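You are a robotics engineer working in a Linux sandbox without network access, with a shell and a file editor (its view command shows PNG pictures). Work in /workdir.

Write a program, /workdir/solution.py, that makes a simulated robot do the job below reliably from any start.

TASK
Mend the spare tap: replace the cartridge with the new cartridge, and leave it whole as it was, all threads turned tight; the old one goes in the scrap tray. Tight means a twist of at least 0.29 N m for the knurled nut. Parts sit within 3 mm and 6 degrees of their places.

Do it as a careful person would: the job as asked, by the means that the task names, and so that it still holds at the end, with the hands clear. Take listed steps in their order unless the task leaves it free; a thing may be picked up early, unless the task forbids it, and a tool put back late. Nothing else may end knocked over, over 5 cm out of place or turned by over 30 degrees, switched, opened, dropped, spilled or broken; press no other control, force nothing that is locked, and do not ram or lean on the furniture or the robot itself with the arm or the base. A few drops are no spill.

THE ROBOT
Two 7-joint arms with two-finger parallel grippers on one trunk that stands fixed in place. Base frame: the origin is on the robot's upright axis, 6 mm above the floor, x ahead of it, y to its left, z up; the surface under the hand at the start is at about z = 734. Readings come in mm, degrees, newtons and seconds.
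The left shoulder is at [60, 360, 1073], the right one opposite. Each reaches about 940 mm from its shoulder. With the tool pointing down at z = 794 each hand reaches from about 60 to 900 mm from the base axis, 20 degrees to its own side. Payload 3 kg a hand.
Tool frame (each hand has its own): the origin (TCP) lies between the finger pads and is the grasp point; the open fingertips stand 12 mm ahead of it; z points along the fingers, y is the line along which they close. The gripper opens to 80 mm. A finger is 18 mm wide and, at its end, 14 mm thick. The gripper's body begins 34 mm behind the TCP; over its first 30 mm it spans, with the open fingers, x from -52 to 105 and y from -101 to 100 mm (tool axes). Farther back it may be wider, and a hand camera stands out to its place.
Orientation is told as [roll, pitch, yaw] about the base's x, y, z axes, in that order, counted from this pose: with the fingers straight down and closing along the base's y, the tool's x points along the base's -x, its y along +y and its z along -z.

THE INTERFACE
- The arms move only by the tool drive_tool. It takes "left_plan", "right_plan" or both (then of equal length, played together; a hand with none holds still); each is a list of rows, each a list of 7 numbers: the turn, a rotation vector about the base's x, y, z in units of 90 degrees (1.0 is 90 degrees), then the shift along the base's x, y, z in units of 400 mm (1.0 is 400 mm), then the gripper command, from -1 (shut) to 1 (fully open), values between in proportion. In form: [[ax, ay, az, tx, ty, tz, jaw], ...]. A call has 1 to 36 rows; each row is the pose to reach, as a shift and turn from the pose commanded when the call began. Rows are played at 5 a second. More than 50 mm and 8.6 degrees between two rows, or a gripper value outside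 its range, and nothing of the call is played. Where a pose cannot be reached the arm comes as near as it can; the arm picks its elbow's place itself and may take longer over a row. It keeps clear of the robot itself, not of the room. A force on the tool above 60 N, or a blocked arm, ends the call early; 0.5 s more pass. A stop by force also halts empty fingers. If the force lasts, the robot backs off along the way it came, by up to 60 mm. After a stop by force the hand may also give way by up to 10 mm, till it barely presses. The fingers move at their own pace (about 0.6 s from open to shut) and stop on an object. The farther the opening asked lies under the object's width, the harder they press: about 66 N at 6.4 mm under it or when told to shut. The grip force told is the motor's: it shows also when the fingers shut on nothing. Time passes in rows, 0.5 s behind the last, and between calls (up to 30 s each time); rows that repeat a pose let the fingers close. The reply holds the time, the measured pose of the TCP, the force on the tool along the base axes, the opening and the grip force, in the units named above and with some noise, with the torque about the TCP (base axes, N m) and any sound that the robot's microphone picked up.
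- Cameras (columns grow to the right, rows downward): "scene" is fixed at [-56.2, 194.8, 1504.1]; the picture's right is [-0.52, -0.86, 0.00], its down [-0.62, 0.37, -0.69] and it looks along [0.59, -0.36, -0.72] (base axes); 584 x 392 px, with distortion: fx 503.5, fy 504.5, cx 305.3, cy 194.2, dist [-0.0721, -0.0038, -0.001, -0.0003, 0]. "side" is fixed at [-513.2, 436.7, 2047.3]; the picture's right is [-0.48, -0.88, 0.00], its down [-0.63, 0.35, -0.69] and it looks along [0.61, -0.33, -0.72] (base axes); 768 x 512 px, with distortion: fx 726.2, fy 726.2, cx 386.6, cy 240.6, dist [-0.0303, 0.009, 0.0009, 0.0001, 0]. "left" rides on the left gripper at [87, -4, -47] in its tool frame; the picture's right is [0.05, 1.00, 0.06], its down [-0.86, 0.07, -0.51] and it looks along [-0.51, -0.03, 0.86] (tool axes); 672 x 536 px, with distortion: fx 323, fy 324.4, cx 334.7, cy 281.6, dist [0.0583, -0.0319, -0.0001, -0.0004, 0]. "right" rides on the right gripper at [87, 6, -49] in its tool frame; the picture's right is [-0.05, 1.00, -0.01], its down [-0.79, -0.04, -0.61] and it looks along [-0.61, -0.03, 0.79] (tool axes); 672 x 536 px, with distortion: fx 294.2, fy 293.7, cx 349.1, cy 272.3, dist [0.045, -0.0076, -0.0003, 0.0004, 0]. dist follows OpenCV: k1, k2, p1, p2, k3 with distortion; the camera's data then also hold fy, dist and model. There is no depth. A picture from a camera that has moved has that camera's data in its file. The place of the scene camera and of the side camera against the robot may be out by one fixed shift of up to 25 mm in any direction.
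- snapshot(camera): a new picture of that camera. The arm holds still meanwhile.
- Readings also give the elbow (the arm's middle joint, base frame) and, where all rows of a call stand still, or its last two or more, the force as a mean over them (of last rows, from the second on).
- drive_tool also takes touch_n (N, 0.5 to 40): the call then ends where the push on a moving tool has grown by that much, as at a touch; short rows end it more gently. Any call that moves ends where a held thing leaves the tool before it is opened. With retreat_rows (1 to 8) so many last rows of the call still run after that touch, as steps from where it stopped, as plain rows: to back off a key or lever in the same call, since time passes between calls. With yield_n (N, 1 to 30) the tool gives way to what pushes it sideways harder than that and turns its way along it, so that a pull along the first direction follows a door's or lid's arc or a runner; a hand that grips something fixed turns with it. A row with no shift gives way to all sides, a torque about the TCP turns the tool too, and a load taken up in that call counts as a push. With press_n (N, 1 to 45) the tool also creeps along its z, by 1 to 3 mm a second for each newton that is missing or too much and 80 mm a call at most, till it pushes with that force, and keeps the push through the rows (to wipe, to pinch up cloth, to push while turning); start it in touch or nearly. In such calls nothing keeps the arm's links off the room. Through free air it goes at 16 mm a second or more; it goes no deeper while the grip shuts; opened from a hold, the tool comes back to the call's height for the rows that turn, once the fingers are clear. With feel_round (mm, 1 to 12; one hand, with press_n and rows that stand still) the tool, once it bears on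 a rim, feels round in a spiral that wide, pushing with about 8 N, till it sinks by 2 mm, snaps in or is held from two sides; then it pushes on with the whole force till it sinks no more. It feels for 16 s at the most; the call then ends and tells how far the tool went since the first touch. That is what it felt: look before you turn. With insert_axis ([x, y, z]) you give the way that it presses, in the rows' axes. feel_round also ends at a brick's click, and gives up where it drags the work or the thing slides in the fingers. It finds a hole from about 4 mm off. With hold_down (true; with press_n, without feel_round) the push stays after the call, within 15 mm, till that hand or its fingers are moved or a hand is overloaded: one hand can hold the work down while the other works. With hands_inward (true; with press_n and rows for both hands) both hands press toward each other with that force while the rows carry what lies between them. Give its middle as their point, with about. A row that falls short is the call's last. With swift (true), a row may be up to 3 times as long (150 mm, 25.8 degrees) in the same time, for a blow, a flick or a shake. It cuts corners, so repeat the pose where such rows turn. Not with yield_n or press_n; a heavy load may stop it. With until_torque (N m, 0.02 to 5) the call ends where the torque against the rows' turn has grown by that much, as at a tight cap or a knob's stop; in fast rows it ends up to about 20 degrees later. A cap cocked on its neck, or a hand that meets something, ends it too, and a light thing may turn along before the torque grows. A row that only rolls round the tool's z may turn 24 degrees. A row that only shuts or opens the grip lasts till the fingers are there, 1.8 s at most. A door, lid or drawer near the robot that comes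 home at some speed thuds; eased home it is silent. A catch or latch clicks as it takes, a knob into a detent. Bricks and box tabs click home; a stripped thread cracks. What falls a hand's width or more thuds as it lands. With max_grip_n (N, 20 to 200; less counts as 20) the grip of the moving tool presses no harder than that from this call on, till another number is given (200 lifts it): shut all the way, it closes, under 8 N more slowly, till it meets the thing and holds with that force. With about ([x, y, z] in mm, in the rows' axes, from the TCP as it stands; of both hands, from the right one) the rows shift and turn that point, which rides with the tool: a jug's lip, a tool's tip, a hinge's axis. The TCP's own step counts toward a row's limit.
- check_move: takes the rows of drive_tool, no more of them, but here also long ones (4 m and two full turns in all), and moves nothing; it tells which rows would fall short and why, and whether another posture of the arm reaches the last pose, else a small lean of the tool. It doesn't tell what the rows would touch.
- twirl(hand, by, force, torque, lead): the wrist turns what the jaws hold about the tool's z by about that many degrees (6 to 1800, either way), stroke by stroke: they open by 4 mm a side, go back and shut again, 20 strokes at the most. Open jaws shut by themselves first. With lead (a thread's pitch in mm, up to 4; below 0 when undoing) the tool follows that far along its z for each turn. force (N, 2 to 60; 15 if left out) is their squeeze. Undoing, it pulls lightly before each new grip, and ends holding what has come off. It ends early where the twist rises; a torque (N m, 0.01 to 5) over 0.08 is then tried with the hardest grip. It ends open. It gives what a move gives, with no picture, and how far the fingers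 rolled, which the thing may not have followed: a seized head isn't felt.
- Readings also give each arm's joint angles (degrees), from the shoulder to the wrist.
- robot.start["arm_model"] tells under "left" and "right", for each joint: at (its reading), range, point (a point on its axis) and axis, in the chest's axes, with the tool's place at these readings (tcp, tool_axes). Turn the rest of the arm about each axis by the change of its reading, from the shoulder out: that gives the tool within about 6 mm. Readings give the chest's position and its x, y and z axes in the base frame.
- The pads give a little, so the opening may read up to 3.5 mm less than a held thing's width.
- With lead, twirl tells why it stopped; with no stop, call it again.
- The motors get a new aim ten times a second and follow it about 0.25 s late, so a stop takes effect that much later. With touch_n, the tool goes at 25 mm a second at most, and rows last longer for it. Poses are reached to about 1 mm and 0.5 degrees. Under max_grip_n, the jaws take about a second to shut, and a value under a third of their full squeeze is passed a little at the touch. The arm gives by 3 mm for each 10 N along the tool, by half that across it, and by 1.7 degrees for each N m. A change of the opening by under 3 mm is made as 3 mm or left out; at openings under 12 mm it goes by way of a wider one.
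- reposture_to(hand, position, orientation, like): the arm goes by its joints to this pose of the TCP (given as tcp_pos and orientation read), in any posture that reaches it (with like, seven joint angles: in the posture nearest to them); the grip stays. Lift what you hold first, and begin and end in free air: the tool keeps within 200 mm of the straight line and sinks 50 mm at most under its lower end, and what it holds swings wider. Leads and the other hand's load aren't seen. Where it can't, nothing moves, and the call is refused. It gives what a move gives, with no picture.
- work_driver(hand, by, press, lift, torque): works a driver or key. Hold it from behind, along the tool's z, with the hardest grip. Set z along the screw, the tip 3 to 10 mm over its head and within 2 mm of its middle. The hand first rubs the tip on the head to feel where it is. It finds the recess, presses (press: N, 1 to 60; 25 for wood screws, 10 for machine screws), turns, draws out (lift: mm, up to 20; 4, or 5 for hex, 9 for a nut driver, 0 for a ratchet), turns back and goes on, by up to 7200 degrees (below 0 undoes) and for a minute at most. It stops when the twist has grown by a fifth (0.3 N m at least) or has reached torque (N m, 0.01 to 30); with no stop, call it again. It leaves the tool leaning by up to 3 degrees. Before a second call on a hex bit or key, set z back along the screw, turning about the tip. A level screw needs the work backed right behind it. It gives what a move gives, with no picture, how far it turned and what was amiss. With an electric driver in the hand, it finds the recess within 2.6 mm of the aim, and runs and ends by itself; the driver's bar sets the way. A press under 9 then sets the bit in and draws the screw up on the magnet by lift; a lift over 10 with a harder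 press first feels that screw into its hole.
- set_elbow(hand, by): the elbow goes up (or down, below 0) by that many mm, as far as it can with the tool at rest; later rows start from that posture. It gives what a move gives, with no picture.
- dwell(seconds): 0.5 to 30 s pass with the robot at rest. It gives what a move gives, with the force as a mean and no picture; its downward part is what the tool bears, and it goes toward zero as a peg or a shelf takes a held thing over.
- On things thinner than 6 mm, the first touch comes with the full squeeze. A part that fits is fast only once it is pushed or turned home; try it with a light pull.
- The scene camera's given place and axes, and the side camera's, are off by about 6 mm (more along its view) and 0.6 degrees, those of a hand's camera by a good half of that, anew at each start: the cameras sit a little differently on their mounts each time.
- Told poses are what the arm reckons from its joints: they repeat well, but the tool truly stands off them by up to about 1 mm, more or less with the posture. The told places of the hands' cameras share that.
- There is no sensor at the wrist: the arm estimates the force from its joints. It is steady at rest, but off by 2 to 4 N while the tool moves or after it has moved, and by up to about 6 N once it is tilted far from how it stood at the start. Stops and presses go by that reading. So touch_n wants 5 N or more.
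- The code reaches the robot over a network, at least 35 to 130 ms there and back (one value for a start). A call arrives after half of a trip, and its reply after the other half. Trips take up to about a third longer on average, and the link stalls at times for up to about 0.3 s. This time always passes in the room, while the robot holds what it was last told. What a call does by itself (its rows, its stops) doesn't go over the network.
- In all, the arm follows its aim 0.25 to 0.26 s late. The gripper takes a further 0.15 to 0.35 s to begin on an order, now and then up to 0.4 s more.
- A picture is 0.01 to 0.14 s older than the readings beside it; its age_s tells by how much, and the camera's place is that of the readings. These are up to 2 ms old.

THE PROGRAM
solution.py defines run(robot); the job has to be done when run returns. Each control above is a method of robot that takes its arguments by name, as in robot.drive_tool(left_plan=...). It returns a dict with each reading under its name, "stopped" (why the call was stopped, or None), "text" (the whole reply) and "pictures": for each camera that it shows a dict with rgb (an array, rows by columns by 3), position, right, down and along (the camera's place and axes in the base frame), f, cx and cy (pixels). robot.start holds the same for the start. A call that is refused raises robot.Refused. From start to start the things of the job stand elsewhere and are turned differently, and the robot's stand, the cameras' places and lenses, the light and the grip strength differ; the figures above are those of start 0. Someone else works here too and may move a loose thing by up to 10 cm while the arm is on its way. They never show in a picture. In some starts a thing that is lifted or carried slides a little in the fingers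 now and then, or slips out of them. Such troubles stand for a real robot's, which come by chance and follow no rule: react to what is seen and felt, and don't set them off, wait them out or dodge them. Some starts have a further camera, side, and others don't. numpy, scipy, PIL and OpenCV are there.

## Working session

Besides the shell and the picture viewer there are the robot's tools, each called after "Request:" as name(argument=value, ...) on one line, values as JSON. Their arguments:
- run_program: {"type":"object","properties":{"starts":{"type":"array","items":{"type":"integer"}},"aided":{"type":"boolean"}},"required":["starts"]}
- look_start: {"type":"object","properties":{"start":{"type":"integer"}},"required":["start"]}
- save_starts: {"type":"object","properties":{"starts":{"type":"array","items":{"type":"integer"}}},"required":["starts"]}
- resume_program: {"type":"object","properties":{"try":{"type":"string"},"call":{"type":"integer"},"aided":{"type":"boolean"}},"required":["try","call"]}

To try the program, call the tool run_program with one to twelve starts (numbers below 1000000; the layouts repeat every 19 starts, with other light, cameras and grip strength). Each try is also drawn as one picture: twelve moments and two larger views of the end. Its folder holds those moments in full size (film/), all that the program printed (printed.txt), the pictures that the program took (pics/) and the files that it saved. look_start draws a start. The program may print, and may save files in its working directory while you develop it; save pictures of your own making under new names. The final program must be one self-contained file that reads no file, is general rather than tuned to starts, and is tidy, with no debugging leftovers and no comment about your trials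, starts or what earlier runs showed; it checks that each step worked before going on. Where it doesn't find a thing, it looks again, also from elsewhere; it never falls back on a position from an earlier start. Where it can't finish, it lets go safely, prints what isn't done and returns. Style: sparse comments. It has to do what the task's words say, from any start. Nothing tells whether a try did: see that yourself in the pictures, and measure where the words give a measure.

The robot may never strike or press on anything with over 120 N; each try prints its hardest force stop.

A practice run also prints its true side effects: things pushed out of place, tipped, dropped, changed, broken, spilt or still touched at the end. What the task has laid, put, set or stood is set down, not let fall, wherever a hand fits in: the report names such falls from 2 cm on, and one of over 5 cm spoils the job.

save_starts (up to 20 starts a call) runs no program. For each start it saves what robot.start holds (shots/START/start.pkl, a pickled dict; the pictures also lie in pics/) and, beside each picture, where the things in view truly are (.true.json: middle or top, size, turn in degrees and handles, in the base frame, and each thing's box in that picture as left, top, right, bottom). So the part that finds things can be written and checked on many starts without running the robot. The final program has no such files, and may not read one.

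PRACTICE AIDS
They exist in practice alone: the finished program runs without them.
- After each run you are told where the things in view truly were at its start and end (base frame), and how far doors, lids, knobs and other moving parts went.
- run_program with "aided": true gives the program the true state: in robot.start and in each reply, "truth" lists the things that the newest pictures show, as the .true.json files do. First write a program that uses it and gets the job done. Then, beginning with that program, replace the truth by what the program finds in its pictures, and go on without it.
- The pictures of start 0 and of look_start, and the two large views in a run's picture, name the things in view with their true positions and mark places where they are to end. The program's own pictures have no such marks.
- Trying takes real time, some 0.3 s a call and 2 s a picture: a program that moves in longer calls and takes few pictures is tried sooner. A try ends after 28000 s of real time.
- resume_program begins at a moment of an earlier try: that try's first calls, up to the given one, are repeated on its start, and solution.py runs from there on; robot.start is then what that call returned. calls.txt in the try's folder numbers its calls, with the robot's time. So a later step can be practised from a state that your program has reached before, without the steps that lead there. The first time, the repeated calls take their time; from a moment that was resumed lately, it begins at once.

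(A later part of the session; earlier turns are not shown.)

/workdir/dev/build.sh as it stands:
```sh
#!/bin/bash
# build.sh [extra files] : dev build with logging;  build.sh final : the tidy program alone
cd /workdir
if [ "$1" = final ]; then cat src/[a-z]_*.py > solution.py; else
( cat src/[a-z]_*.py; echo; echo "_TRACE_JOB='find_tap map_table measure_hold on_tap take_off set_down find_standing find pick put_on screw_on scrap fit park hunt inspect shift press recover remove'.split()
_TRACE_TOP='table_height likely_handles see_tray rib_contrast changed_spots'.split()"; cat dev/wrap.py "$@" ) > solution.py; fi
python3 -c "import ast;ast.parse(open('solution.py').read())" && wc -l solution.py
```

Request:
resume_program(try="018_start14", call=251, aided=true)

```text
start 14: the program ran to its end; ended at 545 s after 48 calls; force stops 0; side effects: none; picture: runs/019_start14/film.png
truly, at the start (base frame, mm): new cartridge middle [574.0, 56.0, 770.0], turned -49.0 degrees; cover dome middle [488.0, -25.0, 830.0], turned -96.0 degrees; mixer handle middle [457.0, -22.0, 869.0], turned -96.0 degrees; scrap top [493.0, -172.0, 738.0], turned -82.0 degrees; pink soap bottle middle [610.0, -340.0, 783.0], turned -108.0 degrees; palm brush middle [400.0, -317.0, 771.0], turned -90.0 degrees; pink pump head middle [497.0, -374.0, 745.0], turned -124.0 degrees; green soap bottle middle [602.0, -439.0, 783.0], turned -64.0 degrees; scrap tray middle [493.0, -172.0, 746.0], turned -82.0 degrees; cream gift box right inner wall middle [478.0, 290.0, 735.0], turned to 0.0 degrees (shut 90.0, open 0.0); cream gift box right wall top middle [476.0, 322.0, 735.0], turned to 0.0 degrees (shut 90.0, open 0.0); cream gift box right outer wall middle [474.0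, 354.0, 735.0], turned to -0.0 degrees (shut 90.0, open 0.0); cream gift box right back ear middle [557.0, 368.0, 735.0], turned to 0.0 degrees (shut 90.0, open 0.0); cream gift box right front ear middle [389.0, 357.0, 735.0], turned to -0.0 degrees (shut 90.0, open 0.0); cream gift box right lid wing middle [643.0, 385.0, 735.0], turned to 0.0 degrees (shut 90.0, open 0.0); cream gift box middle [466.0, 477.0, 735.0], turned -86.0 degrees
truly, at the end (base frame, mm): new cartridge middle [574.0, 56.0, 770.0], turned -49.0 degrees; thrust ring middle [372.0, 64.0, 738.0], turned -138.0 degrees; knurled nut middle [520.0, 116.0, 751.0], turned -124.0 degrees; cover dome middle [593.0, -21.0, 756.0], turned -121.0 degrees; mixer handle middle [459.0, 107.0, 750.0], turned -164.0 degrees; cartridge middle [486.0, -25.0, 833.0], turned -96.0 degrees; scrap top [493.0, -172.0, 738.0], turned -82.0 degrees; cream gift box right inner wall middle [478.0, 290.0, 735.0], turned to 0.0 degrees (shut 90.0, open 0.0); scrap tray middle [493.0, -172.0, 746.0], turned -82.0 degrees; cream gift box right front ear middle [389.0, 357.0, 735.0], turned to -0.0 degrees (shut 90.0, open 0.0); palm brush middle [400.0, -317.0, 771.0], turned -90.0 degrees; cream gift box front wall middle [381.0, 471.0, 735.0], turned to 0.0 degrees (shut 90.0, open 0.0); drip grid middle [396.0, -575.0, 745.0], turned -103.0 degrees; cream gift box middle [466.0, 477.0, 735.0], turned -86.0 degrees; spare tap leaflet middle [797.0, -27.0, 867.0], turned -113.0 degrees
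truly, parts that move: cream gift box right inner wall turns from 90 (shut) to 0 (open) degrees: 0 at the start, 0 to 0 on the way, 0 at the end; cream gift box right wall top turns from 90 (shut) to 0 (open) degrees: 0 at the start, 0 to 0 on the way, 0 at the end; cream gift box right outer wall turns from 90 (shut) to 0 (open) degrees: -0 at the start, -0 to -0 on the way, -0 at the end; cream gift box right back ear turns from 90 (shut) to 0 (open) degrees: 0 at the start, 0 to 0 on the way, 0 at the end; cream gift box right front ear turns from 90 (shut) to 0 (open) degrees: -0 at the start, -0 to -0 on the way, -0 at the end; cream gift box right lid wing turns from 90 (shut) to 0 (open) degrees: 0 at the start, 0 to 0 on the way, 0 at the end; cream gift box back wall turns from 90 (shut) to 0 (open) degrees: -0 at the start, -0 to -0 on the way, -0 at the end; cream gift box front wall turns from 90 (shut) to 0 (open) degrees: 0 at the start, 0 to 0 on the way, 0 at the end
calls 48 t 545.1 cpu 2
```

```bash
cd /workdir; grep -E "release|shake" runs/019_start14/log.txt | cut -c1-170
```

```text
1 l release t=484.4 p=[385.9,79.7,747.0] o=[-0.2,-0.2,-45.6] F=[0.8,-0.1,1.9] Tz=0.15 w=53.0 g=0
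2 look shake_off ring:[378, 70, 739] y-44 t3 nut:[520, 116, 751] y-34 t0
3 l shake_off t=485.8 p=[385.9,80.1,746.9] o=[-0.3,13.6,-45.8] F=[-0.5,-0.8,2.1] Tz=0.01 w=53.0 g=0 ring:[379, 71, 738] y-47 t0
4 l shake_off t=487.4 p=[386.4,80.1,747.4] o=[-0.3,-14.1,-45.7] F=[-0.6,-0.3,0.5] Tz=0.14 w=53.0 g=0 ring:[379, 72, 738] y-47 t0
5 l shake_off t=488.6 p=[385.9,80.4,747.1] o=[-0.5,0.0,-45.5] F=[-0.7,0.1,1.2] Tz=0.12 w=53.0 g=0
6 l shake_off t=489.7 p=[382.3,76.8,746.9] o=[-0.5,-0.1,-45.6] F=[-0.6,1.0,0.4] Tz=0.19 w=53.0 g=0
7 look shake_off
8 l release t=491.5 p=[382.6,76.6,792.1] o=[-0.6,-0.1,-45.5] F=[0.1,-1.1,1.6] Tz=-0.13 w=53.0 g=0
17 l release t=505.0 p=[379.4,72.4,747.3] o=[-0.2,-0.2,-45.6] F=[-0.4,-0.4,1.2] Tz=0.1 w=52.9 g=0
18 look shake_off
19 l release t=506.9 p=[379.7,72.6,792.3] o=[-0.3,-0.2,-45.6] F=[-0.3,-0.1,-0.3] Tz=-0.03 w=52.9 g=0
29 l release t=521.5 p=[379.3,71.8,747.9] o=[-0.2,-0.2,-45.6] F=[-0.1,0.1,0.2] Tz=0.13 w=52.9 g=0 ring:[379, 70, 738] y-46 t0
30 look shake_off
31 l release t=523.3 p=[379.3,71.6,792.7] o=[-0.3,-0.2,-45.6] F=[0.0,0.1,-0.1] Tz=0.13 w=52.9 g=0
41 l release t=538.0 p=[379.3,71.9,747.4] o=[-0.2,-0.1,-45.7] F=[-1.1,0.8,1.3] Tz=0.13 w=52.9 g=0 ring:[372, 63, 739] y-46 t1
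42 look shake_off
43 l shake_off t=539.4 p=[379.8,71.8,747.7] o=[0.1,13.7,-45.8] F=[-1.9,0.5,1.7] Tz=-0.12 w=52.9 g=0 ring:[372, 64, 738] y-48 t0
44 l shake_off t=541.1 p=[379.2,71.3,747.7] o=[-0.1,-14.3,-45.7] F=[0.1,0.8,-0.1] Tz=0.08 w=52.9 g=0
45 l shake_off t=542.3 p=[379.6,71.8,747.3] o=[0.0,-0.3,-45.6] F=[-0.4,-0.1,1.1] Tz=0.04 w=52.9 g=0
46 l shake_off t=543.3 p=[375.6,68.4,746.9] o=[0.0,-0.3,-45.6] F=[-0.8,0.4,0.4] Tz=0.09 w=52.9 g=0
47 look shake_off
48 l release t=545.1 p=[376.0,68.4,791.8] o=[-0.2,-0.3,-45.6] F=[-1.4,0.5,1.0] Tz=0.03 w=52.9 g=0
```

```bash
cd /workdir && dev/build.sh && cp -r src dev/old/src2
```

```text
1424 solution.py
```

Request:
run_program(starts=[15,16,17,18,19,20,21,22,23,24,25,26], aided=true)

```text
start 15: the program ran to its end; ended at 1173 s after 593 calls; force stops 0; side effects: none; picture: runs/020_start15/film.png
truly, at the start (base frame, mm): new cartridge middle [537.0, 101.0, 769.0], turned 77.0 degrees; cover dome middle [468.0, 34.0, 833.0], turned -89.0 degrees; mixer handle middle [436.0, 34.0, 874.0], turned -89.0 degrees; scrap top [493.0, -91.0, 736.0], turned -102.0 degrees; palm brush middle [505.0, -262.0, 768.0], turned -77.0 degrees; pink soap bottle middle [646.0, -282.0, 781.0], turned -81.0 degrees; green soap bottle middle [579.0, -379.0, 781.0], turned -73.0 degrees; cream gift box right lid wing middle [503.0, 316.0, 733.0], turned to 0.0 degrees (shut 90.0, open 0.0); pink pump head middle [479.0, -325.0, 742.0], turned -100.0 degrees; cream gift box right back ear middle [421.0, 346.0, 733.0], turned to 0.0 degrees (shut 90.0, open 0.0); scrap tray middle [493.0, -91.0, 744.0], turned -102.0 degrees; cream gift box right wall top middle [328.0, 349.0, 733.0], turned to 0.0 degrees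 (shut 90.0, open 0.0); cream gift box right inner wall middle [313.0, 321.0, 733.0], turned to 0.0 degrees (shut 90.0, open 0.0); cream gift box right outer wall middle [343.0, 378.0, 733.0], turned to -0.0 degrees (shut 90.0, open 0.0); cream gift box lid middle [550.0, 408.0, 733.0], turned to -0.0 degrees (shut 90.0, open 0.0); cream gift box back wall middle [476.0, 447.0, 733.0], turned to -0.0 degrees (shut 90.0, open 0.0)
truly, at the end (base frame, mm): new cartridge middle [467.0, 34.0, 836.0], turned -90.0 degrees; cover dome middle [468.0, 34.0, 833.0], turned -89.0 degrees; mixer handle middle [436.0, 34.0, 874.0], turned -90.0 degrees; cartridge middle [493.0, -89.0, 773.0], turned -88.0 degrees; scrap top [493.0, -91.0, 736.0], turned -102.0 degrees; cream gift box front wall middle [324.0, 526.0, 733.0], turned to 0.0 degrees (shut 90.0, open 0.0); drip grid middle [421.0, -497.0, 742.0], turned -92.0 degrees; cream gift box middle [400.0, 486.0, 733.0], turned -118.0 degrees; cream gift box right front ear middle [272.0, 423.0, 733.0], turned to 0.0 degrees (shut 90.0, open 0.0); cream gift box right outer wall middle [343.0, 378.0, 733.0], turned to 0.0 degrees (shut 90.0, open 0.0)
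truly, parts that move: cream gift box right lid wing turns from 90 (shut) to 0 (open) degrees: 0 at the start, 0 to 0 on the way, 0 at the end; cream gift box right back ear turns from 90 (shut) to 0 (open) degrees: 0 at the start, 0 to 0 on the way, 0 at the end; cream gift box right wall top turns from 90 (shut) to 0 (open) degrees: 0 at the start, 0 to 0 on the way, -0 at the end; cream gift box right inner wall turns from 90 (shut) to 0 (open) degrees: 0 at the start, 0 to 0 on the way, -0 at the end; cream gift box right outer wall turns from 90 (shut) to 0 (open) degrees: -0 at the start, -0 to -0 on the way, 0 at the end; cream gift box lid turns from 90 (shut) to 0 (open) degrees: -0 at the start, -0 to -0 on the way, 0 at the end; cream gift box back wall turns from 90 (shut) to 0 (open) degrees: -0 at the start, -0 to -0 on the way, -0 at the end; cream gift box tuck flap turns from 90 (shut) to 0 (open) degrees: -0 at the start, -0 to -0 on the way, 0 at the end
!! 52 park  Mishap('it slipped out of the fingers')
Trying to take off the handle: it slipped out of the fingers.
!! 211 pick  ring Mishap('it was no longer there')
Trying to fit the ring: it was no longer there.
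The nut is tightened with 0.97 N m.
!! 384 park  [52.00 16.00] Mishap('the left arm was stopped on its way')
Trying to fit the handle: the left arm was stopped on its way.
!! 474 park  [52.00 0.00] Mishap('it slipped out of the fingers')
Trying to fit the handle: it slipped out of the fingers.
The tap is mended.
calls 593 t 1173.4 cpu 285

start 16: the program ran to its end; ended at 598 s after 348 calls; force stops 0; side effects: none; picture: runs/020_start16/film.png
truly, at the start (base frame, mm): new cartridge middle [398.0, 258.0, 787.0], turned 142.0 degrees; cover dome middle [454.0, 110.0, 851.0], turned -83.0 degrees; mixer handle middle [422.0, 106.0, 892.0], turned -83.0 degrees; scrap top [512.0, -29.0, 753.0], turned -97.0 degrees; palm brush middle [504.0, -183.0, 783.0], turned -33.0 degrees; pink soap bottle middle [670.0, -184.0, 798.0], turned -109.0 degrees; pink pump head middle [551.0, -244.0, 760.0], turned -88.0 degrees; green soap bottle middle [657.0, -270.0, 798.0], turned -65.0 degrees; scrap tray middle [512.0, -29.0, 761.0], turned -97.0 degrees; spare tap leaflet middle [693.0, 237.0, 882.0], turned -82.0 degrees; cream gift box right inner wall middle [478.0, 518.0, 750.0], turned to 0.0 degrees (shut 90.0, open 0.0); cream gift box right front ear middle [368.0, 531.0, 750.0], turned to -0.0 degrees (shut 90.0, open 0.0); cream gift box right wall top middle [460.0, 544.0, 750.0], turned to 0.0 degrees (shut 90.0, open 0.0)
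truly, at the end (base frame, mm): new cartridge middle [453.0, 110.0, 854.0], turned -82.0 degrees; cover dome middle [454.0, 110.0, 851.0], turned -83.0 degrees; mixer handle middle [422.0, 107.0, 892.0], turned -84.0 degrees; cartridge middle [508.0, -28.0, 791.0], turned -82.0 degrees; scrap top [512.0, -29.0, 753.0], turned -97.0 degrees; drip grid middle [495.0, -515.0, 759.0], turned -108.0 degrees
truly, parts that move: cream gift box right inner wall turns from 90 (shut) to 0 (open) degrees: 0 at the start, 0 to 0 on the way, 0 at the end; cream gift box right front ear turns from 90 (shut) to 0 (open) degrees: -0 at the start, -0 to -0 on the way, -0 at the end; cream gift box right wall top turns from 90 (shut) to 0 (open) degrees: 0 at the start, 0 to 0 on the way, 0 at the end; cream gift box right outer wall turns from 90 (shut) to 0 (open) degrees: -0 at the start, -0 to -0 on the way, -0 at the end; cream gift box front wall turns from 90 (shut) to 0 (open) degrees: 0 at the start, 0 to 0 on the way, 0 at the end; cream gift box right back ear turns from 90 (shut) to 0 (open) degrees: 0 at the start, 0 to 0 on the way, 0 at the end; cream gift box left front ear turns from 90 (shut) to 0 (open) degrees: -0 at the start, -0 to -0 on the way, -0 at the end
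The nut is tightened with 0.58 N m.
The tap is mended.
calls 348 t 598.0 cpu 43

start 17: the program ran to its end; ended at 651 s after 399 calls; force stops 0; side effects: none; picture: runs/020_start17/film.png
truly, at the start (base frame, mm): new cartridge middle [572.0, 162.0, 783.0], turned -83.0 degrees; cover dome middle [575.0, -39.0, 852.0], turned -92.0 degrees; mixer handle middle [540.0, -38.0, 896.0], turned -92.0 degrees; scrap top [608.0, -187.0, 747.0], turned -87.0 degrees; pink soap bottle middle [739.0, -352.0, 792.0], turned -45.0 degrees; green soap bottle middle [673.0, -438.0, 792.0], turned -97.0 degrees; cream gift box right back ear middle [623.0, 280.0, 744.0], turned to 0.0 degrees (shut 90.0, open 0.0); cream gift box right inner wall middle [530.0, 220.0, 744.0], turned to 0.0 degrees (shut 90.0, open 0.0); cream gift box right wall top middle [535.0, 252.0, 744.0], turned to 0.0 degrees (shut 90.0, open 0.0); cream gift box right outer wall middle [539.0, 284.0, 744.0], turned to -0.0 degrees (shut 90.0, open 0.0); palm brush middle [505.0, -391.0, 777.0], turned -89.0 degrees; pink pump head middle [579.0, -408.0, 753.0], turned -125.0 degrees; scrap tray middle [608.0, -187.0, 755.0], turned -87.0 degrees; cream gift box right lid wing middle [710.0, 279.0, 744.0], turned to 0.0 degrees (shut 90.0, open 0.0); cream gift box right front ear middle [457.0, 303.0, 744.0], turned to -0.0 degrees (shut 90.0, open 0.0); cream gift box back wall middle [641.0, 393.0, 744.0], turned to -0.0 degrees (shut 90.0, open 0.0)
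truly, at the end (base frame, mm): new cartridge middle [574.0, -39.0, 854.0], turned -92.0 degrees; cover dome middle [575.0, -39.0, 852.0], turned -91.0 degrees; mixer handle middle [540.0, -38.0, 896.0], turned -92.0 degrees; cartridge middle [603.0, -176.0, 787.0], turned -59.0 degrees; scrap top [608.0, -187.0, 747.0], turned -87.0 degrees; cream gift box left front ear middle [489.0, 531.0, 744.0], turned to -0.0 degrees (shut 90.0, open 0.0); palm brush middle [505.0, -391.0, 777.0], turned -89.0 degrees; drip grid middle [503.0, -609.0, 755.0], turned -80.0 degrees; cream gift box front wall middle [472.0, 417.0, 744.0], turned to 0.0 degrees (shut 90.0, open 0.0)
truly, parts that move: cream gift box right back ear turns from 90 (shut) to 0 (open) degrees: 0 at the start, 0 to 0 on the way, 0 at the end; cream gift box right inner wall turns from 90 (shut) to 0 (open) degrees: 0 at the start, 0 to 0 on the way, 0 at the end; cream gift box right wall top turns from 90 (shut) to 0 (open) degrees: 0 at the start, 0 to 0 on the way, 0 at the end; cream gift box right outer wall turns from 90 (shut) to 0 (open) degrees: -0 at the start, -0 to -0 on the way, -0 at the end; cream gift box right lid wing turns from 90 (shut) to 0 (open) degrees: 0 at the start, 0 to 0 on the way, 0 at the end; cream gift box right front ear turns from 90 (shut) to 0 (open) degrees: -0 at the start, -0 to -0 on the way, -0 at the end; cream gift box back wall turns from 90 (shut) to 0 (open) degrees: -0 at the start, -0 to -0 on the way, -0 at the end; cream gift box lid turns from 90 (shut) to 0 (open) degrees: -0 at the start, -0 to -0 on the way, -0 at the end
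The nut is tightened with 0.69 N m.
The tap is mended.
calls 399 t 650.8 cpu 42

start 18: the program ran to its end; ended at 630 s after 357 calls; force stops 0; side effects: none; picture: runs/020_start18/film.png
truly, at the start (base frame, mm): new cartridge middle [433.0, 328.0, 771.0], turned 89.0 degrees; cover dome middle [431.0, 106.0, 832.0], turned -83.0 degrees; mixer handle middle [401.0, 102.0, 870.0], turned -83.0 degrees; scrap top [491.0, -49.0, 739.0], turned -78.0 degrees; scrap tray middle [491.0, -49.0, 748.0], turned -78.0 degrees; palm brush middle [422.0, -242.0, 770.0], turned -116.0 degrees; pink pump head middle [537.0, -231.0, 746.0], turned -74.0 degrees; pink soap bottle middle [636.0, -190.0, 784.0], turned -68.0 degrees; spare tap leaflet middle [678.0, 162.0, 868.0], turned -90.0 degrees; green soap bottle middle [602.0, -289.0, 784.0], turned -77.0 degrees; cream gift box right back ear middle [400.0, 475.0, 736.0], turned to 0.0 degrees (shut 90.0, open 0.0); cream gift box right lid wing middle [478.0, 437.0, 736.0], turned to 0.0 degrees (shut 90.0, open 0.0); cream gift box right inner wall middle [290.0, 463.0, 736.0], turned to 0.0 degrees (shut 90.0, open 0.0); cream gift box right wall top middle [308.0, 490.0, 736.0], turned to 0.0 degrees (shut 90.0, open 0.0); cream gift box right outer wall middle [326.0, 516.0, 736.0], turned to -0.0 degrees (shut 90.0, open 0.0)
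truly, at the end (base frame, mm): new cartridge middle [430.0, 106.0, 834.0], turned -81.0 degrees; cover dome middle [431.0, 106.0, 832.0], turned -83.0 degrees; mixer handle middle [401.0, 102.0, 870.0], turned -83.0 degrees; cartridge middle [490.0, -48.0, 775.0], turned -84.0 degrees; scrap top [491.0, -49.0, 739.0], turned -78.0 degrees; cream gift box right outer wall middle [326.0, 516.0, 736.0], turned to -0.0 degrees (shut 90.0, open 0.0); cream gift box right wall top middle [308.0, 490.0, 736.0], turned to 0.0 degrees (shut 90.0, open 0.0); cream gift box right front ear middle [260.0, 570.0, 736.0], turned to -0.0 degrees (shut 90.0, open 0.0); cream gift box right inner wall middle [290.0, 463.0, 736.0], turned to 0.0 degrees (shut 90.0, open 0.0); cream gift box right back ear middle [400.0, 475.0, 736.0], turned to 0.0 degrees (shut 90.0, open 0.0); cream gift box middle [395.0, 618.0, 736.0], turned -124.0 degrees; cream gift box front wall middle [324.0, 666.0, 736.0], turned to 0.0 degrees (shut 90.0, open 0.0); cream gift box back wall middle [465.0, 570.0, 736.0], turned to -0.0 degrees (shut 90.0, open 0.0); drip grid middle [475.0, -433.0, 746.0], turned -83.0 degrees
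truly, parts that move: cream gift box right back ear turns from 90 (shut) to 0 (open) degrees: 0 at the start, 0 to 0 on the way, 0 at the end; cream gift box right lid wing turns from 90 (shut) to 0 (open) degrees: 0 at the start, 0 to 0 on the way, 0 at the end; cream gift box right inner wall turns from 90 (shut) to 0 (open) degrees: 0 at the start, 0 to 0 on the way, 0 at the end; cream gift box right wall top turns from 90 (shut) to 0 (open) degrees: 0 at the start, 0 to 0 on the way, 0 at the end; cream gift box right outer wall turns from 90 (shut) to 0 (open) degrees: -0 at the start, -0 to -0 on the way, -0 at the end; cream gift box tuck flap turns from 90 (shut) to 0 (open) degrees: -0 at the start, -0 to -0 on the way, -0 at the end; cream gift box lid turns from 90 (shut) to 0 (open) degrees: -0 at the start, -0 to -0 on the way, -0 at the end; cream gift box back wall turns from 90 (shut) to 0 (open) degrees: -0 at the start, -0 to -0 on the way, -0 at the end
The nut is tightened with 0.89 N m.
The tap is mended.
calls 357 t 630.1 cpu 43

start 19: the program ran to its end; ended at 744 s after 434 calls; force stops 0; side effects: none; picture: runs/020_start19/film.png
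truly, at the start (base frame, mm): new cartridge middle [444.0, 90.0, 773.0], turned 89.0 degrees; cover dome middle [448.0, -40.0, 838.0], turned -83.0 degrees; mixer handle middle [415.0, -44.0, 879.0], turned -83.0 degrees; scrap top [496.0, -176.0, 738.0], turned -88.0 degrees; spare tap leaflet middle [698.0, 37.0, 867.0], turned -65.0 degrees; pink soap bottle middle [646.0, -334.0, 783.0], turned -78.0 degrees; scrap tray middle [496.0, -176.0, 746.0], turned -88.0 degrees; green soap bottle middle [613.0, -425.0, 783.0], turned -81.0 degrees; pink pump head middle [542.0, -385.0, 745.0], turned -64.0 degrees; cream gift box right lid wing middle [494.0, 356.0, 736.0], turned to 0.0 degrees (shut 90.0, open 0.0); palm brush middle [410.0, -367.0, 769.0], turned -88.0 degrees; cream gift box right back ear middle [410.0, 334.0, 736.0], turned to 0.0 degrees (shut 90.0, open 0.0)
truly, at the end (base frame, mm): new cartridge middle [446.0, -41.0, 840.0], turned -83.0 degrees; cover dome middle [448.0, -40.0, 838.0], turned -83.0 degrees; mixer handle middle [415.0, -44.0, 879.0], turned -83.0 degrees; cartridge middle [494.0, -175.0, 777.0], turned -82.0 degrees; scrap top [497.0, -176.0, 738.0], turned -88.0 degrees; cream gift box left outer wall middle [298.0, 560.0, 736.0], turned to -0.0 degrees (shut 90.0, open 0.0); cream gift box left back ear middle [382.0, 562.0, 736.0], turned to 0.0 degrees (shut 90.0, open 0.0); cream gift box left wall top middle [294.0, 592.0, 736.0], turned to 0.0 degrees (shut 90.0, open 0.0); cream gift box left inner wall middle [290.0, 624.0, 736.0], turned to 0.0 degrees (shut 90.0, open 0.0); cream gift box middle [313.0, 438.0, 736.0], turned -83.0 degrees; cream gift box back wall middle [398.0, 449.0, 736.0], turned to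 -0.0 degrees (shut 90.0, open 0.0); cream gift box left front ear middle [215.0, 542.0, 736.0], turned to -0.0 degrees (shut 90.0, open 0.0); palm brush middle [410.0, -367.0, 769.0], turned -88.0 degrees; drip grid middle [461.0, -584.0, 746.0], turned -55.0 degrees; cream gift box left lid wing middle [469.0, 561.0, 736.0], turned to 0.0 degrees (shut 90.0, open 0.0); cream gift box front wall middle [228.0, 428.0, 736.0], turned to 0.0 degrees (shut 90.0, open 0.0)
truly, parts that move: cream gift box right lid wing turns from 90 (shut) to 0 (open) degrees: 0 at the start, 0 to 0 on the way, 0 at the end; cream gift box right back ear turns from 90 (shut) to 0 (open) degrees: 0 at the start, 0 to 0 on the way, 0 at the end; cream gift box right inner wall turns from 90 (shut) to 0 (open) degrees: 0 at the start, 0 to 0 on the way, 0 at the end; cream gift box right wall top turns from 90 (shut) to 0 (open) degrees: 0 at the start, 0 to 0 on the way, 0 at the end; cream gift box right outer wall turns from 90 (shut) to 0 (open) degrees: -0 at the start, -0 to -0 on the way, -0 at the end; cream gift box back wall turns from 90 (shut) to 0 (open) degrees: -0 at the start, -0 to -0 on the way, -0 at the end; cream gift box right front ear turns from 90 (shut) to 0 (open) degrees: -0 at the start, -0 to -0 on the way, -0 at the end; cream gift box lid turns from 90 (shut) to 0 (open) degrees: -0 at the start, -0 to -0 on the way, -0 at the end
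!! 187 pick  new cartridge Mishap('it slipped out of the fingers')
Trying to fit the new cartridge: it slipped out of the fingers.
The nut is tightened with 1.14 N m.
The tap is mended.
calls 434 t 744.4 cpu 55

start 20: the program ran to its end; ended at 714 s after 429 calls; force stops 0; side effects: none; picture: runs/020_start20/film.png
truly, at the start (base frame, mm): new cartridge middle [724.0, 84.0, 770.0], turned -29.0 degrees; cover dome middle [601.0, 0.0, 835.0], turned -91.0 degrees; mixer handle middle [568.0, 1.0, 876.0], turned -91.0 degrees; scrap top [630.0, -127.0, 735.0], turned -79.0 degrees; palm brush middle [580.0, -333.0, 767.0], turned -131.0 degrees; pink soap bottle middle [690.0, -336.0, 781.0], turned -65.0 degrees; scrap tray middle [630.0, -127.0, 743.0], turned -79.0 degrees; cream gift box right inner wall middle [611.0, 311.0, 733.0], turned to 0.0 degrees (shut 90.0, open 0.0); cream gift box right wall top middle [601.0, 341.0, 733.0], turned to 0.0 degrees (shut 90.0, open 0.0); cream gift box right outer wall middle [591.0, 372.0, 733.0], turned to -0.0 degrees (shut 90.0, open 0.0); cream gift box right front ear middle [508.0, 353.0, 733.0], turned to -0.0 degrees (shut 90.0, open 0.0); cream gift box right back ear middle [668.0, 406.0, 733.0], turned to 0.0 degrees (shut 90.0, open 0.0); pink pump head middle [591.0, -438.0, 742.0], turned -85.0 degrees; green soap bottle middle [760.0, -404.0, 781.0], turned -109.0 degrees
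truly, at the end (base frame, mm): new cartridge middle [599.0, 0.0, 838.0], turned -91.0 degrees; cover dome middle [601.0, 0.0, 835.0], turned -91.0 degrees; mixer handle middle [568.0, 3.0, 876.0], turned -94.0 degrees; cartridge middle [626.0, -125.0, 774.0], turned -113.0 degrees; scrap top [630.0, -127.0, 735.0], turned -79.0 degrees; cream gift box left front ear middle [436.0, 571.0, 733.0], turned to -0.0 degrees (shut 90.0, open 0.0); cream gift box front wall middle [471.0, 461.0, 733.0], turned to 0.0 degrees (shut 90.0, open 0.0)
truly, parts that move: cream gift box right inner wall turns from 90 (shut) to 0 (open) degrees: 0 at the start, 0 to 0 on the way, 0 at the end; cream gift box right wall top turns from 90 (shut) to 0 (open) degrees: 0 at the start, 0 to 0 on the way, 0 at the end; cream gift box right outer wall turns from 90 (shut) to 0 (open) degrees: -0 at the start, -0 to -0 on the way, -0 at the end; cream gift box right front ear turns from 90 (shut) to 0 (open) degrees: -0 at the start, -0 to -0 on the way, -0 at the end; cream gift box right back ear turns from 90 (shut) to 0 (open) degrees: 0 at the start, 0 to 0 on the way, 0 at the end; cream gift box front wall turns from 90 (shut) to 0 (open) degrees: 0 at the start, 0 to 0 on the way, 0 at the end; cream gift box right lid wing turns from 90 (shut) to 0 (open) degrees: 0 at the start, 0 to 0 on the way, 0 at the end; cream gift box back wall turns from 90 (shut) to 0 (open) degrees: -0 at the start, -0 to -0 on the way, -0 at the end
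!! 221 pick  ring Mishap('it was no longer there')
Trying to fit the ring: it was no longer there.
The nut is tightened with 0.93 N m.
The tap is mended.
calls 429 t 713.5 cpu 41

start 21: the program ran to its end; ended at 616 s after 357 calls; force stops 0; side effects: none; picture: runs/020_start21/film.png
truly, at the start (base frame, mm): new cartridge middle [627.0, 93.0, 771.0], turned 101.0 degrees; cover dome middle [506.0, 62.0, 839.0], turned -94.0 degrees; mixer handle middle [472.0, 65.0, 881.0], turned -94.0 degrees; scrap top [536.0, -85.0, 736.0], turned -84.0 degrees; pink soap bottle middle [605.0, -248.0, 781.0], turned -110.0 degrees; green soap bottle middle [664.0, -347.0, 781.0], turned -119.0 degrees; pink pump head middle [505.0, -387.0, 743.0], turned -66.0 degrees; cream gift box right inner wall middle [560.0, 339.0, 733.0], turned to 0.0 degrees (shut 90.0, open 0.0); cream gift box right front ear middle [460.0, 387.0, 733.0], turned to -0.0 degrees (shut 90.0, open 0.0); cream gift box right wall top middle [552.0, 370.0, 733.0], turned to 0.0 degrees (shut 90.0, open 0.0); cream gift box right outer wall middle [543.0, 401.0, 733.0], turned to -0.0 degrees (shut 90.0, open 0.0); palm brush middle [396.0, -270.0, 767.0], turned -101.0 degrees; scrap tray middle [536.0, -85.0, 744.0], turned -84.0 degrees; cream gift box right back ear middle [622.0, 431.0, 733.0], turned to 0.0 degrees (shut 90.0, open 0.0); cream gift box front wall middle [429.0, 497.0, 733.0], turned to 0.0 degrees (shut 90.0, open 0.0)
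truly, at the end (base frame, mm): new cartridge middle [505.0, 62.0, 841.0], turned -94.0 degrees; cover dome middle [506.0, 62.0, 839.0], turned -94.0 degrees; mixer handle middle [472.0, 65.0, 881.0], turned -95.0 degrees; cartridge middle [534.0, -84.0, 775.0], turned -99.0 degrees; scrap top [536.0, -85.0, 736.0], turned -84.0 degrees; drip grid middle [417.0, -556.0, 744.0], turned -120.0 degrees; cream gift box left front ear middle [400.0, 609.0, 733.0], turned to -0.0 degrees (shut 90.0, open 0.0); cream gift box front wall middle [429.0, 497.0, 733.0], turned to 0.0 degrees (shut 90.0, open 0.0)
truly, parts that move: cream gift box right inner wall turns from 90 (shut) to 0 (open) degrees: 0 at the start, 0 to 0 on the way, 0 at the end; cream gift box right front ear turns from 90 (shut) to 0 (open) degrees: -0 at the start, -0 to -0 on the way, -0 at the end; cream gift box right wall top turns from 90 (shut) to 0 (open) degrees: 0 at the start, 0 to 0 on the way, 0 at the end; cream gift box right outer wall turns from 90 (shut) to 0 (open) degrees: -0 at the start, -0 to -0 on the way, -0 at the end; cream gift box right back ear turns from 90 (shut) to 0 (open) degrees: 0 at the start, 0 to 0 on the way, 0 at the end; cream gift box front wall turns from 90 (shut) to 0 (open) degrees: 0 at the start, 0 to 0 on the way, 0 at the end; cream gift box right lid wing turns from 90 (shut) to 0 (open) degrees: 0 at the start, 0 to 0 on the way, 0 at the end; cream gift box back wall turns from 90 (shut) to 0 (open) degrees: -0 at the start, -0 to -0 on the way, -0 at the end
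The nut is tightened with 0.78 N m.
The tap is mended.
calls 357 t 615.7 cpu 39

start 22: the program ran to its end; ended at 704 s after 429 calls; force stops 0; side effects: none; picture: runs/020_start22/film.png
truly, at the start (base frame, mm): new cartridge middle [363.0, -65.0, 768.0], turned 7.0 degrees; cover dome middle [516.0, -79.0, 833.0], turned -93.0 degrees; mixer handle middle [484.0, -78.0, 874.0], turned -93.0 degrees; scrap top [543.0, -220.0, 734.0], turned -90.0 degrees; palm brush middle [514.0, -384.0, 765.0], turned -106.0 degrees; pink soap bottle middle [587.0, -437.0, 779.0], turned -49.0 degrees; cream gift box right inner wall middle [466.0, 214.0, 731.0], turned to 0.0 degrees (shut 90.0, open 0.0); pink pump head middle [480.0, -524.0, 741.0], turned -90.0 degrees; green soap bottle middle [686.0, -497.0, 779.0], turned -136.0 degrees; cream gift box right wall top middle [472.0, 245.0, 731.0], turned to 0.0 degrees (shut 90.0, open 0.0); scrap tray middle [543.0, -220.0, 742.0], turned -90.0 degrees; cream gift box right back ear middle [562.0, 268.0, 731.0], turned to 0.0 degrees (shut 90.0, open 0.0); cream gift box right outer wall middle [478.0, 277.0, 731.0], turned to -0.0 degrees (shut 90.0, open 0.0); cream gift box right lid wing middle [649.0, 262.0, 731.0], turned to 0.0 degrees (shut 90.0, open 0.0); cream gift box right front ear middle [397.0, 300.0, 731.0], turned to -0.0 degrees (shut 90.0, open 0.0); spare tap leaflet middle [746.0, -67.0, 863.0], turned -95.0 degrees
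truly, at the end (base frame, mm): new cartridge middle [515.0, -79.0, 835.0], turned -94.0 degrees; cover dome middle [516.0, -79.0, 833.0], turned -93.0 degrees; mixer handle middle [483.0, -78.0, 874.0], turned -92.0 degrees; cartridge middle [541.0, -218.0, 772.0], turned -94.0 degrees; scrap top [543.0, -220.0, 734.0], turned -90.0 degrees; cream gift box left front ear middle [442.0, 526.0, 731.0], turned to -0.0 degrees (shut 90.0, open 0.0); pink pump head middle [480.0, -524.0, 741.0], turned -90.0 degrees; cream gift box front wall middle [419.0, 413.0, 731.0], turned to 0.0 degrees (shut 90.0, open 0.0)
truly, parts that move: cream gift box right inner wall turns from 90 (shut) to 0 (open) degrees: 0 at the start, 0 to 0 on the way, 0 at the end; cream gift box right wall top turns from 90 (shut) to 0 (open) degrees: 0 at the start, 0 to 0 on the way, 0 at the end; cream gift box right back ear turns from 90 (shut) to 0 (open) degrees: 0 at the start, 0 to 0 on the way, 0 at the end; cream gift box right outer wall turns from 90 (shut) to 0 (open) degrees: -0 at the start, -0 to -0 on the way, -0 at the end; cream gift box right lid wing turns from 90 (shut) to 0 (open) degrees: 0 at the start, 0 to 0 on the way, 0 at the end; cream gift box right front ear turns from 90 (shut) to 0 (open) degrees: -0 at the start, -0 to -0 on the way, -0 at the end; cream gift box back wall turns from 90 (shut) to 0 (open) degrees: -0 at the start, -0 to -0 on the way, -0 at the end; cream gift box lid turns from 90 (shut) to 0 (open) degrees: -0 at the start, -0 to -0 on the way, -0 at the end
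!! 195 pick  new cartridge Mishap('it slipped out of the fingers')
Trying to fit the new cartridge: it slipped out of the fingers.
The nut is tightened with 1.19 N m.
The tap is mended.
calls 429 t 703.9 cpu 40

start 23: the program ran to its end; ended at 413 s after 322 calls; force stops 0; side effects: mx worn was dropped, not set down; picture: runs/020_start23/film.png
truly, at the start (base frame, mm): new cartridge middle [545.0, 134.0, 776.0], turned 140.0 degrees; cover dome middle [484.0, 20.0, 839.0], turned -93.0 degrees; mixer handle middle [452.0, 22.0, 879.0], turned -93.0 degrees; scrap top [502.0, -143.0, 743.0], turned -86.0 degrees; scrap tray middle [502.0, -143.0, 751.0], turned -86.0 degrees; palm brush middle [475.0, -293.0, 776.0], turned -131.0 degrees; pink soap bottle middle [624.0, -304.0, 788.0], turned -88.0 degrees; cream gift box right lid wing middle [605.0, 420.0, 740.0], turned to 0.0 degrees (shut 90.0, open 0.0); cream gift box right back ear middle [523.0, 448.0, 740.0], turned to 0.0 degrees (shut 90.0, open 0.0)
truly, at the end (base frame, mm): new cartridge middle [545.0, 134.0, 776.0], turned 140.0 degrees; thrust ring middle [487.0, 415.0, 745.0], turned -111.0 degrees; knurled nut middle [590.0, 80.0, 756.0], turned -20.0 degrees; cover dome middle [581.0, -19.0, 762.0], turned -74.0 degrees; mixer handle middle [399.0, 137.0, 755.0], turned -161.0 degrees; cartridge middle [439.0, 144.0, 757.0], turned -151.0 degrees; scrap top [502.0, -143.0, 743.0], turned -86.0 degrees; drip grid middle [417.0, -519.0, 749.0], turned -88.0 degrees
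truly, parts that move: cream gift box right lid wing turns from 90 (shut) to 0 (open) degrees: 0 at the start, 0 to 0 on the way, 0 at the end; cream gift box right back ear turns from 90 (shut) to 0 (open) degrees: 0 at the start, 0 to 0 on the way, 0 at the end; cream gift box right inner wall turns from 90 (shut) to 0 (open) degrees: 0 at the start, 0 to 0 on the way, 0 at the end; cream gift box right wall top turns from 90 (shut) to 0 (open) degrees: 0 at the start, 0 to 0 on the way, -0 at the end; cream gift box right outer wall turns from 90 (shut) to 0 (open) degrees: -0 at the start, -0 to -0 on the way, -0 at the end; cream gift box right front ear turns from 90 (shut) to 0 (open) degrees: -0 at the start, -0 to -0 on the way, 0 at the end; cream gift box tuck flap turns from 90 (shut) to 0 (open) degrees: -0 at the start, -0 to -0 on the way, -0 at the end; cream gift box lid turns from 90 (shut) to 0 (open) degrees: -0 at the start, -0 to -0 on the way, -0 at the end
!! 206 find  old cartridge Mishap('it was not found')
Trying to take off the old cartridge: it was not found.
!! 235 park  Mishap('there is no room to put it down')
Trying to take off the old cartridge: there is no room to put it down.
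!! 252 park  [0.00 0.00] Mishap('there is no room to put it down')
Trying to take off the old cartridge: there is no room to put it down.
!! 269 park  [0.00 0.00] Mishap('there is no room to put it down')
Trying to take off the old cartridge: there is no room to put it down.
!! 286 park  [0.00 0.00] Mishap('there is no room to put it down')
Trying to take off the old cartridge: there is no room to put it down.
!! 303 park  [0.00 0.00] Mishap('there is no room to put it down')
Trying to take off the old cartridge: there is no room to put it down.
Stopped: could not take off the old cartridge. Not done: take off the old cartridge; put the old cartridge in the scrap tray; fit the new cartridge; fit the ring; fit the nut; fit the dome; fit the handle; see that the old cartridge is still in the tray.
!! 320 park  [0.00 0.00] Mishap('there is no room to put it down')
calls 322 t 412.7 cpu 39

start 24: the program ran to its end; ended at 735 s after 451 calls; force stops 0; side effects: none; picture: runs/020_start24/film.png
truly, at the start (base frame, mm): new cartridge middle [503.0, 185.0, 772.0], turned -9.0 degrees; cover dome middle [419.0, 48.0, 836.0], turned -85.0 degrees; mixer handle middle [387.0, 45.0, 877.0], turned -85.0 degrees; scrap top [475.0, -96.0, 738.0], turned -99.0 degrees; pink soap bottle middle [580.0, -252.0, 783.0], turned -90.0 degrees; palm brush middle [409.0, -285.0, 766.0], turned -68.0 degrees; spare tap leaflet middle [679.0, 128.0, 866.0], turned -82.0 degrees; scrap tray middle [475.0, -96.0, 746.0], turned -99.0 degrees; pink pump head middle [481.0, -321.0, 744.0], turned -57.0 degrees; green soap bottle middle [635.0, -364.0, 783.0], turned -92.0 degrees; cream gift box right lid wing middle [474.0, 480.0, 735.0], turned to 0.0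 degrees (shut 90.0, open 0.0); cream gift box right back ear middle [389.0, 462.0, 735.0], turned to 0.0 degrees (shut 90.0, open 0.0)
truly, at the end (base frame, mm): new cartridge middle [418.0, 48.0, 838.0], turned -85.0 degrees; cover dome middle [419.0, 48.0, 836.0], turned -85.0 degrees; mixer handle middle [387.0, 46.0, 877.0], turned -86.0 degrees; cartridge middle [475.0, -94.0, 776.0], turned -91.0 degrees; scrap top [475.0, -96.0, 738.0], turned -99.0 degrees; cream gift box middle [297.0, 571.0, 735.0], turned -86.0 degrees; cream gift box back wall middle [383.0, 577.0, 735.0], turned to -0.0 degrees (shut 90.0, open 0.0); drip grid middle [421.0, -478.0, 745.0], turned -87.0 degrees; cream gift box right outer wall middle [305.0, 449.0, 735.0], turned to -0.0 degrees (shut 90.0, open 0.0); cream gift box right back ear middle [389.0, 462.0, 735.0], turned to 0.0 degrees (shut 90.0, open 0.0); cream gift box front wall middle [212.0, 565.0, 735.0], turned to 0.0 degrees (shut 90.0, open 0.0); cream gift box right wall top middle [308.0, 417.0, 735.0], turned to 0.0 degrees (shut 90.0, open 0.0); cream gift box right front ear middle [221.0, 451.0, 735.0], turned to -0.0 degrees (shut 90.0, open 0.0); cream gift box lid middle [466.0, 583.0, 735.0], turned to -0.0 degrees (shut 90.0, open 0.0); cream gift box right inner wall middle [310.0, 385.0, 735.0], turned to 0.0 degrees (shut 90.0, open 0.0); cream gift box right lid wing middle [474.0, 480.0, 735.0], turned to 0.0 degrees (shut 90.0, open 0.0)
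truly, parts that move: cream gift box right lid wing turns from 90 (shut) to 0 (open) degrees: 0 at the start, 0 to 0 on the way, 0 at the end; cream gift box right back ear turns from 90 (shut) to 0 (open) degrees: 0 at the start, 0 to 0 on the way, 0 at the end; cream gift box right inner wall turns from 90 (shut) to 0 (open) degrees: 0 at the start, 0 to 0 on the way, 0 at the end; cream gift box right wall top turns from 90 (shut) to 0 (open) degrees: 0 at the start, 0 to 0 on the way, 0 at the end; cream gift box right outer wall turns from 90 (shut) to 0 (open) degrees: -0 at the start, -0 to -0 on the way, -0 at the end; cream gift box back wall turns from 90 (shut) to 0 (open) degrees: -0 at the start, -0 to -0 on the way, -0 at the end; cream gift box lid turns from 90 (shut) to 0 (open) degrees: -0 at the start, -0 to -0 on the way, -0 at the end; cream gift box tuck flap turns from 90 (shut) to 0 (open) degrees: -0 at the start, -0 to -0 on the way, -0 at the end
!! 211 pick  ring Mishap('it was no longer there')
Trying to fit the ring: it was no longer there.
The nut is tightened with 1.02 N m.
!! 443 inspect  old cartridge [149.5, 285.4, 759.1] Mishap('the left arm was stopped on its way')
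Trying to see that the old cartridge is still in the tray: the left arm was stopped on its way.
The tap is mended.
calls 451 t 734.8 cpu 68

start 25: the program ran to its end; ended at 597 s after 344 calls; force stops 0; side effects: none; picture: runs/020_start25/film.png
truly, at the start (base frame, mm): new cartridge middle [348.0, 27.0, 783.0], turned -114.0 degrees; cover dome middle [457.0, -40.0, 852.0], turned -86.0 degrees; mixer handle middle [422.0, -43.0, 896.0], turned -86.0 degrees; scrap top [492.0, -177.0, 746.0], turned -82.0 degrees; spare tap leaflet middle [658.0, 15.0, 875.0], turned -82.0 degrees; scrap tray middle [492.0, -177.0, 755.0], turned -82.0 degrees; palm brush middle [485.0, -363.0, 779.0], turned -44.0 degrees; pink soap bottle middle [645.0, -335.0, 791.0], turned -94.0 degrees; cream gift box right inner wall middle [416.0, 287.0, 744.0], turned to 0.0 degrees (shut 90.0, open 0.0); cream gift box right wall top middle [405.0, 317.0, 744.0], turned to 0.0 degrees (shut 90.0, open 0.0); cream gift box right back ear middle [470.0, 383.0, 744.0], turned to 0.0 degrees (shut 90.0, open 0.0); cream gift box right lid wing middle [547.0, 424.0, 744.0], turned to 0.0 degrees (shut 90.0, open 0.0)
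truly, at the end (base frame, mm): new cartridge middle [455.0, -41.0, 854.0], turned -87.0 degrees; cover dome middle [457.0, -40.0, 852.0], turned -87.0 degrees; mixer handle middle [422.0, -43.0, 896.0], turned -87.0 degrees; cartridge middle [489.0, -177.0, 787.0], turned -81.0 degrees; scrap top [492.0, -177.0, 746.0], turned -82.0 degrees; cream gift box left outer wall middle [308.0, 577.0, 744.0], turned to -0.0 degrees (shut 90.0, open 0.0); cream gift box left wall top middle [297.0, 607.0, 744.0], turned to 0.0 degrees (shut 90.0, open 0.0); cream gift box middle [351.0, 462.0, 744.0], turned -70.0 degrees; cream gift box left back ear middle [390.0, 599.0, 744.0], turned to 0.0 degrees (shut 90.0, open 0.0); cream gift box left front ear middle [232.0, 540.0, 744.0], turned to -0.0 degrees (shut 90.0, open 0.0); cream gift box left inner wall middle [286.0, 637.0, 744.0], turned to 0.0 degrees (shut 90.0, open 0.0); cream gift box back wall middle [431.0, 492.0, 744.0], turned to -0.0 degrees (shut 90.0, open 0.0); cream gift box front wall middle [271.0, 432.0, 744.0], turned to 0.0 degrees (shut 90.0, open 0.0); drip grid middle [439.0, -657.0, 753.0], turned -61.0 degrees; pink pump head middle [494.0, -463.0, 753.0], turned -136.0 degrees; cream gift box left lid wing middle [475.0, 618.0, 744.0], turned to 0.0 degrees (shut 90.0, open 0.0)
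truly, parts that move: cream gift box right inner wall turns from 90 (shut) to 0 (open) degrees: 0 at the start, 0 to 0 on the way, 0 at the end; cream gift box right wall top turns from 90 (shut) to 0 (open) degrees: 0 at the start, 0 to 0 on the way, 0 at the end; cream gift box right back ear turns from 90 (shut) to 0 (open) degrees: 0 at the start, 0 to 0 on the way, 0 at the end; cream gift box right lid wing turns from 90 (shut) to 0 (open) degrees: 0 at the start, 0 to 0 on the way, 0 at the end; cream gift box right outer wall turns from 90 (shut) to 0 (open) degrees: -0 at the start, -0 to -0 on the way, -0 at the end; cream gift box right front ear turns from 90 (shut) to 0 (open) degrees: -0 at the start, -0 to -0 on the way, -0 at the end; cream gift box back wall turns from 90 (shut) to 0 (open) degrees: -0 at the start, -0 to -0 on the way, -0 at the end; cream gift box front wall turns from 90 (shut) to 0 (open) degrees: 0 at the start, 0 to 0 on the way, 0 at the end
The nut is tightened with 0.79 N m.
The tap is mended.
calls 344 t 597.0 cpu 41

start 26: the program ran to its end; ended at 898 s after 493 calls; force stops 0; side effects: none; picture: runs/020_start26/film.png
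truly, at the start (base frame, mm): new cartridge middle [577.0, 125.0, 782.0], turned -85.0 degrees; cover dome middle [443.0, 110.0, 847.0], turned -85.0 degrees; mixer handle middle [410.0, 107.0, 889.0], turned -85.0 degrees; scrap top [471.0, -24.0, 748.0], turned -92.0 degrees; pink soap bottle middle [630.0, -187.0, 793.0], turned -107.0 degrees; green soap bottle middle [587.0, -291.0, 793.0], turned -85.0 degrees; pink pump head middle [517.0, -243.0, 754.0], turned -69.0 degrees; scrap tray middle [471.0, -24.0, 756.0], turned -92.0 degrees; palm brush middle [426.0, -234.0, 778.0], turned -42.0 degrees; spare tap leaflet middle [718.0, 229.0, 876.0], turned -80.0 degrees; cream gift box right back ear middle [512.0, 492.0, 745.0], turned to 0.0 degrees (shut 90.0, open 0.0); cream gift box right lid wing middle [595.0, 518.0, 745.0], turned to 0.0 degrees (shut 90.0, open 0.0); cream gift box right inner wall middle [442.0, 407.0, 745.0], turned to 0.0 degrees (shut 90.0, open 0.0); cream gift box right wall top middle [436.0, 438.0, 745.0], turned to 0.0 degrees (shut 90.0, open 0.0); cream gift box right outer wall middle [431.0, 470.0, 745.0], turned to -0.0 degrees (shut 90.0, open 0.0); soap set leaflet middle [861.0, -429.0, 876.0], turned -85.0 degrees
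truly, at the end (base frame, mm): new cartridge middle [441.0, 110.0, 850.0], turned -85.0 degrees; knurled nut middle [443.0, 110.0, 844.0], turned 28.0 degrees; cover dome middle [576.0, 220.0, 767.0], turned -84.0 degrees; mixer handle middle [408.0, 245.0, 760.0], turned -155.0 degrees; cartridge middle [470.0, -23.0, 786.0], turned -98.0 degrees; scrap top [472.0, -24.0, 748.0], turned -92.0 degrees; cream gift box front wall middle [326.0, 576.0, 745.0], turned to 0.0 degrees (shut 90.0, open 0.0); cream gift box right front ear middle [346.0, 463.0, 745.0], turned to -0.0 degrees (shut 90.0, open 0.0); cream gift box middle [410.0, 590.0, 745.0], turned -80.0 degrees; cream gift box right outer wall middle [431.0, 470.0, 745.0], turned to -0.0 degrees (shut 90.0, open 0.0); drip grid middle [464.0, -526.0, 754.0], turned -97.0 degrees; cream gift box right wall top middle [436.0, 438.0, 745.0], turned to 0.0 degrees (shut 90.0, open 0.0); cream gift box left front ear middle [307.0, 689.0, 745.0], turned to -0.0 degrees (shut 90.0, open 0.0); cream gift box right inner wall middle [442.0, 407.0, 745.0], turned to 0.0 degrees (shut 90.0, open 0.0); cream gift box back wall middle [494.0, 605.0, 745.0], turned to -0.0 degrees (shut 90.0, open 0.0); cream gift box left outer wall middle [389.0, 711.0, 745.0], turned to -0.0 degrees (shut 90.0, open 0.0)
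truly, parts that move: cream gift box right back ear turns from 90 (shut) to 0 (open) degrees: 0 at the start, 0 to 0 on the way, 0 at the end; cream gift box right lid wing turns from 90 (shut) to 0 (open) degrees: 0 at the start, 0 to 0 on the way, 0 at the end; cream gift box right inner wall turns from 90 (shut) to 0 (open) degrees: 0 at the start, 0 to 0 on the way, 0 at the end; cream gift box right wall top turns from 90 (shut) to 0 (open) degrees: 0 at the start, 0 to 0 on the way, 0 at the end; cream gift box right outer wall turns from 90 (shut) to 0 (open) degrees: -0 at the start, -0 to -0 on the way, -0 at the end; cream gift box right front ear turns from 90 (shut) to 0 (open) degrees: -0 at the start, -0 to -0 on the way, -0 at the end; cream gift box front wall turns from 90 (shut) to 0 (open) degrees: 0 at the start, 0 to 0 on the way, 0 at the end; cream gift box back wall turns from 90 (shut) to 0 (open) degrees: -0 at the start, -0 to -0 on the way, -0 at the end
The nut is tightened with 1.08 N m.
!! 290 pick  dome Mishap('it was no longer there')
Trying to fit the dome: it was no longer there.
!! 328 inspect  dome [156.7, 287.0, 767.8] Mishap('the left arm was stopped on its way')
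Trying to fit the dome: the left arm was stopped on its way.
!! 367 inspect  dome [156.7, 287.0, 767.8] Mishap('the left arm was stopped on its way')
Trying to fit the dome: the left arm was stopped on its way.
!! 406 inspect  dome [156.7, 284.0, 767.8] Mishap('the left arm was stopped on its way')
Trying to fit the dome: the left arm was stopped on its way.
!! 450 find  dome Mishap('it was not found')
Trying to fit the dome: it was not found.
!! 488 inspect  dome [156.7, 290.0, 767.8] Mishap('the left arm was stopped on its way')
Trying to fit the dome: the left arm was stopped on its way.
Stopped: could not fit the dome. Not done: fit the dome; fit the handle; see that the old cartridge is still in the tray.
calls 493 t 898.2 cpu 95
```

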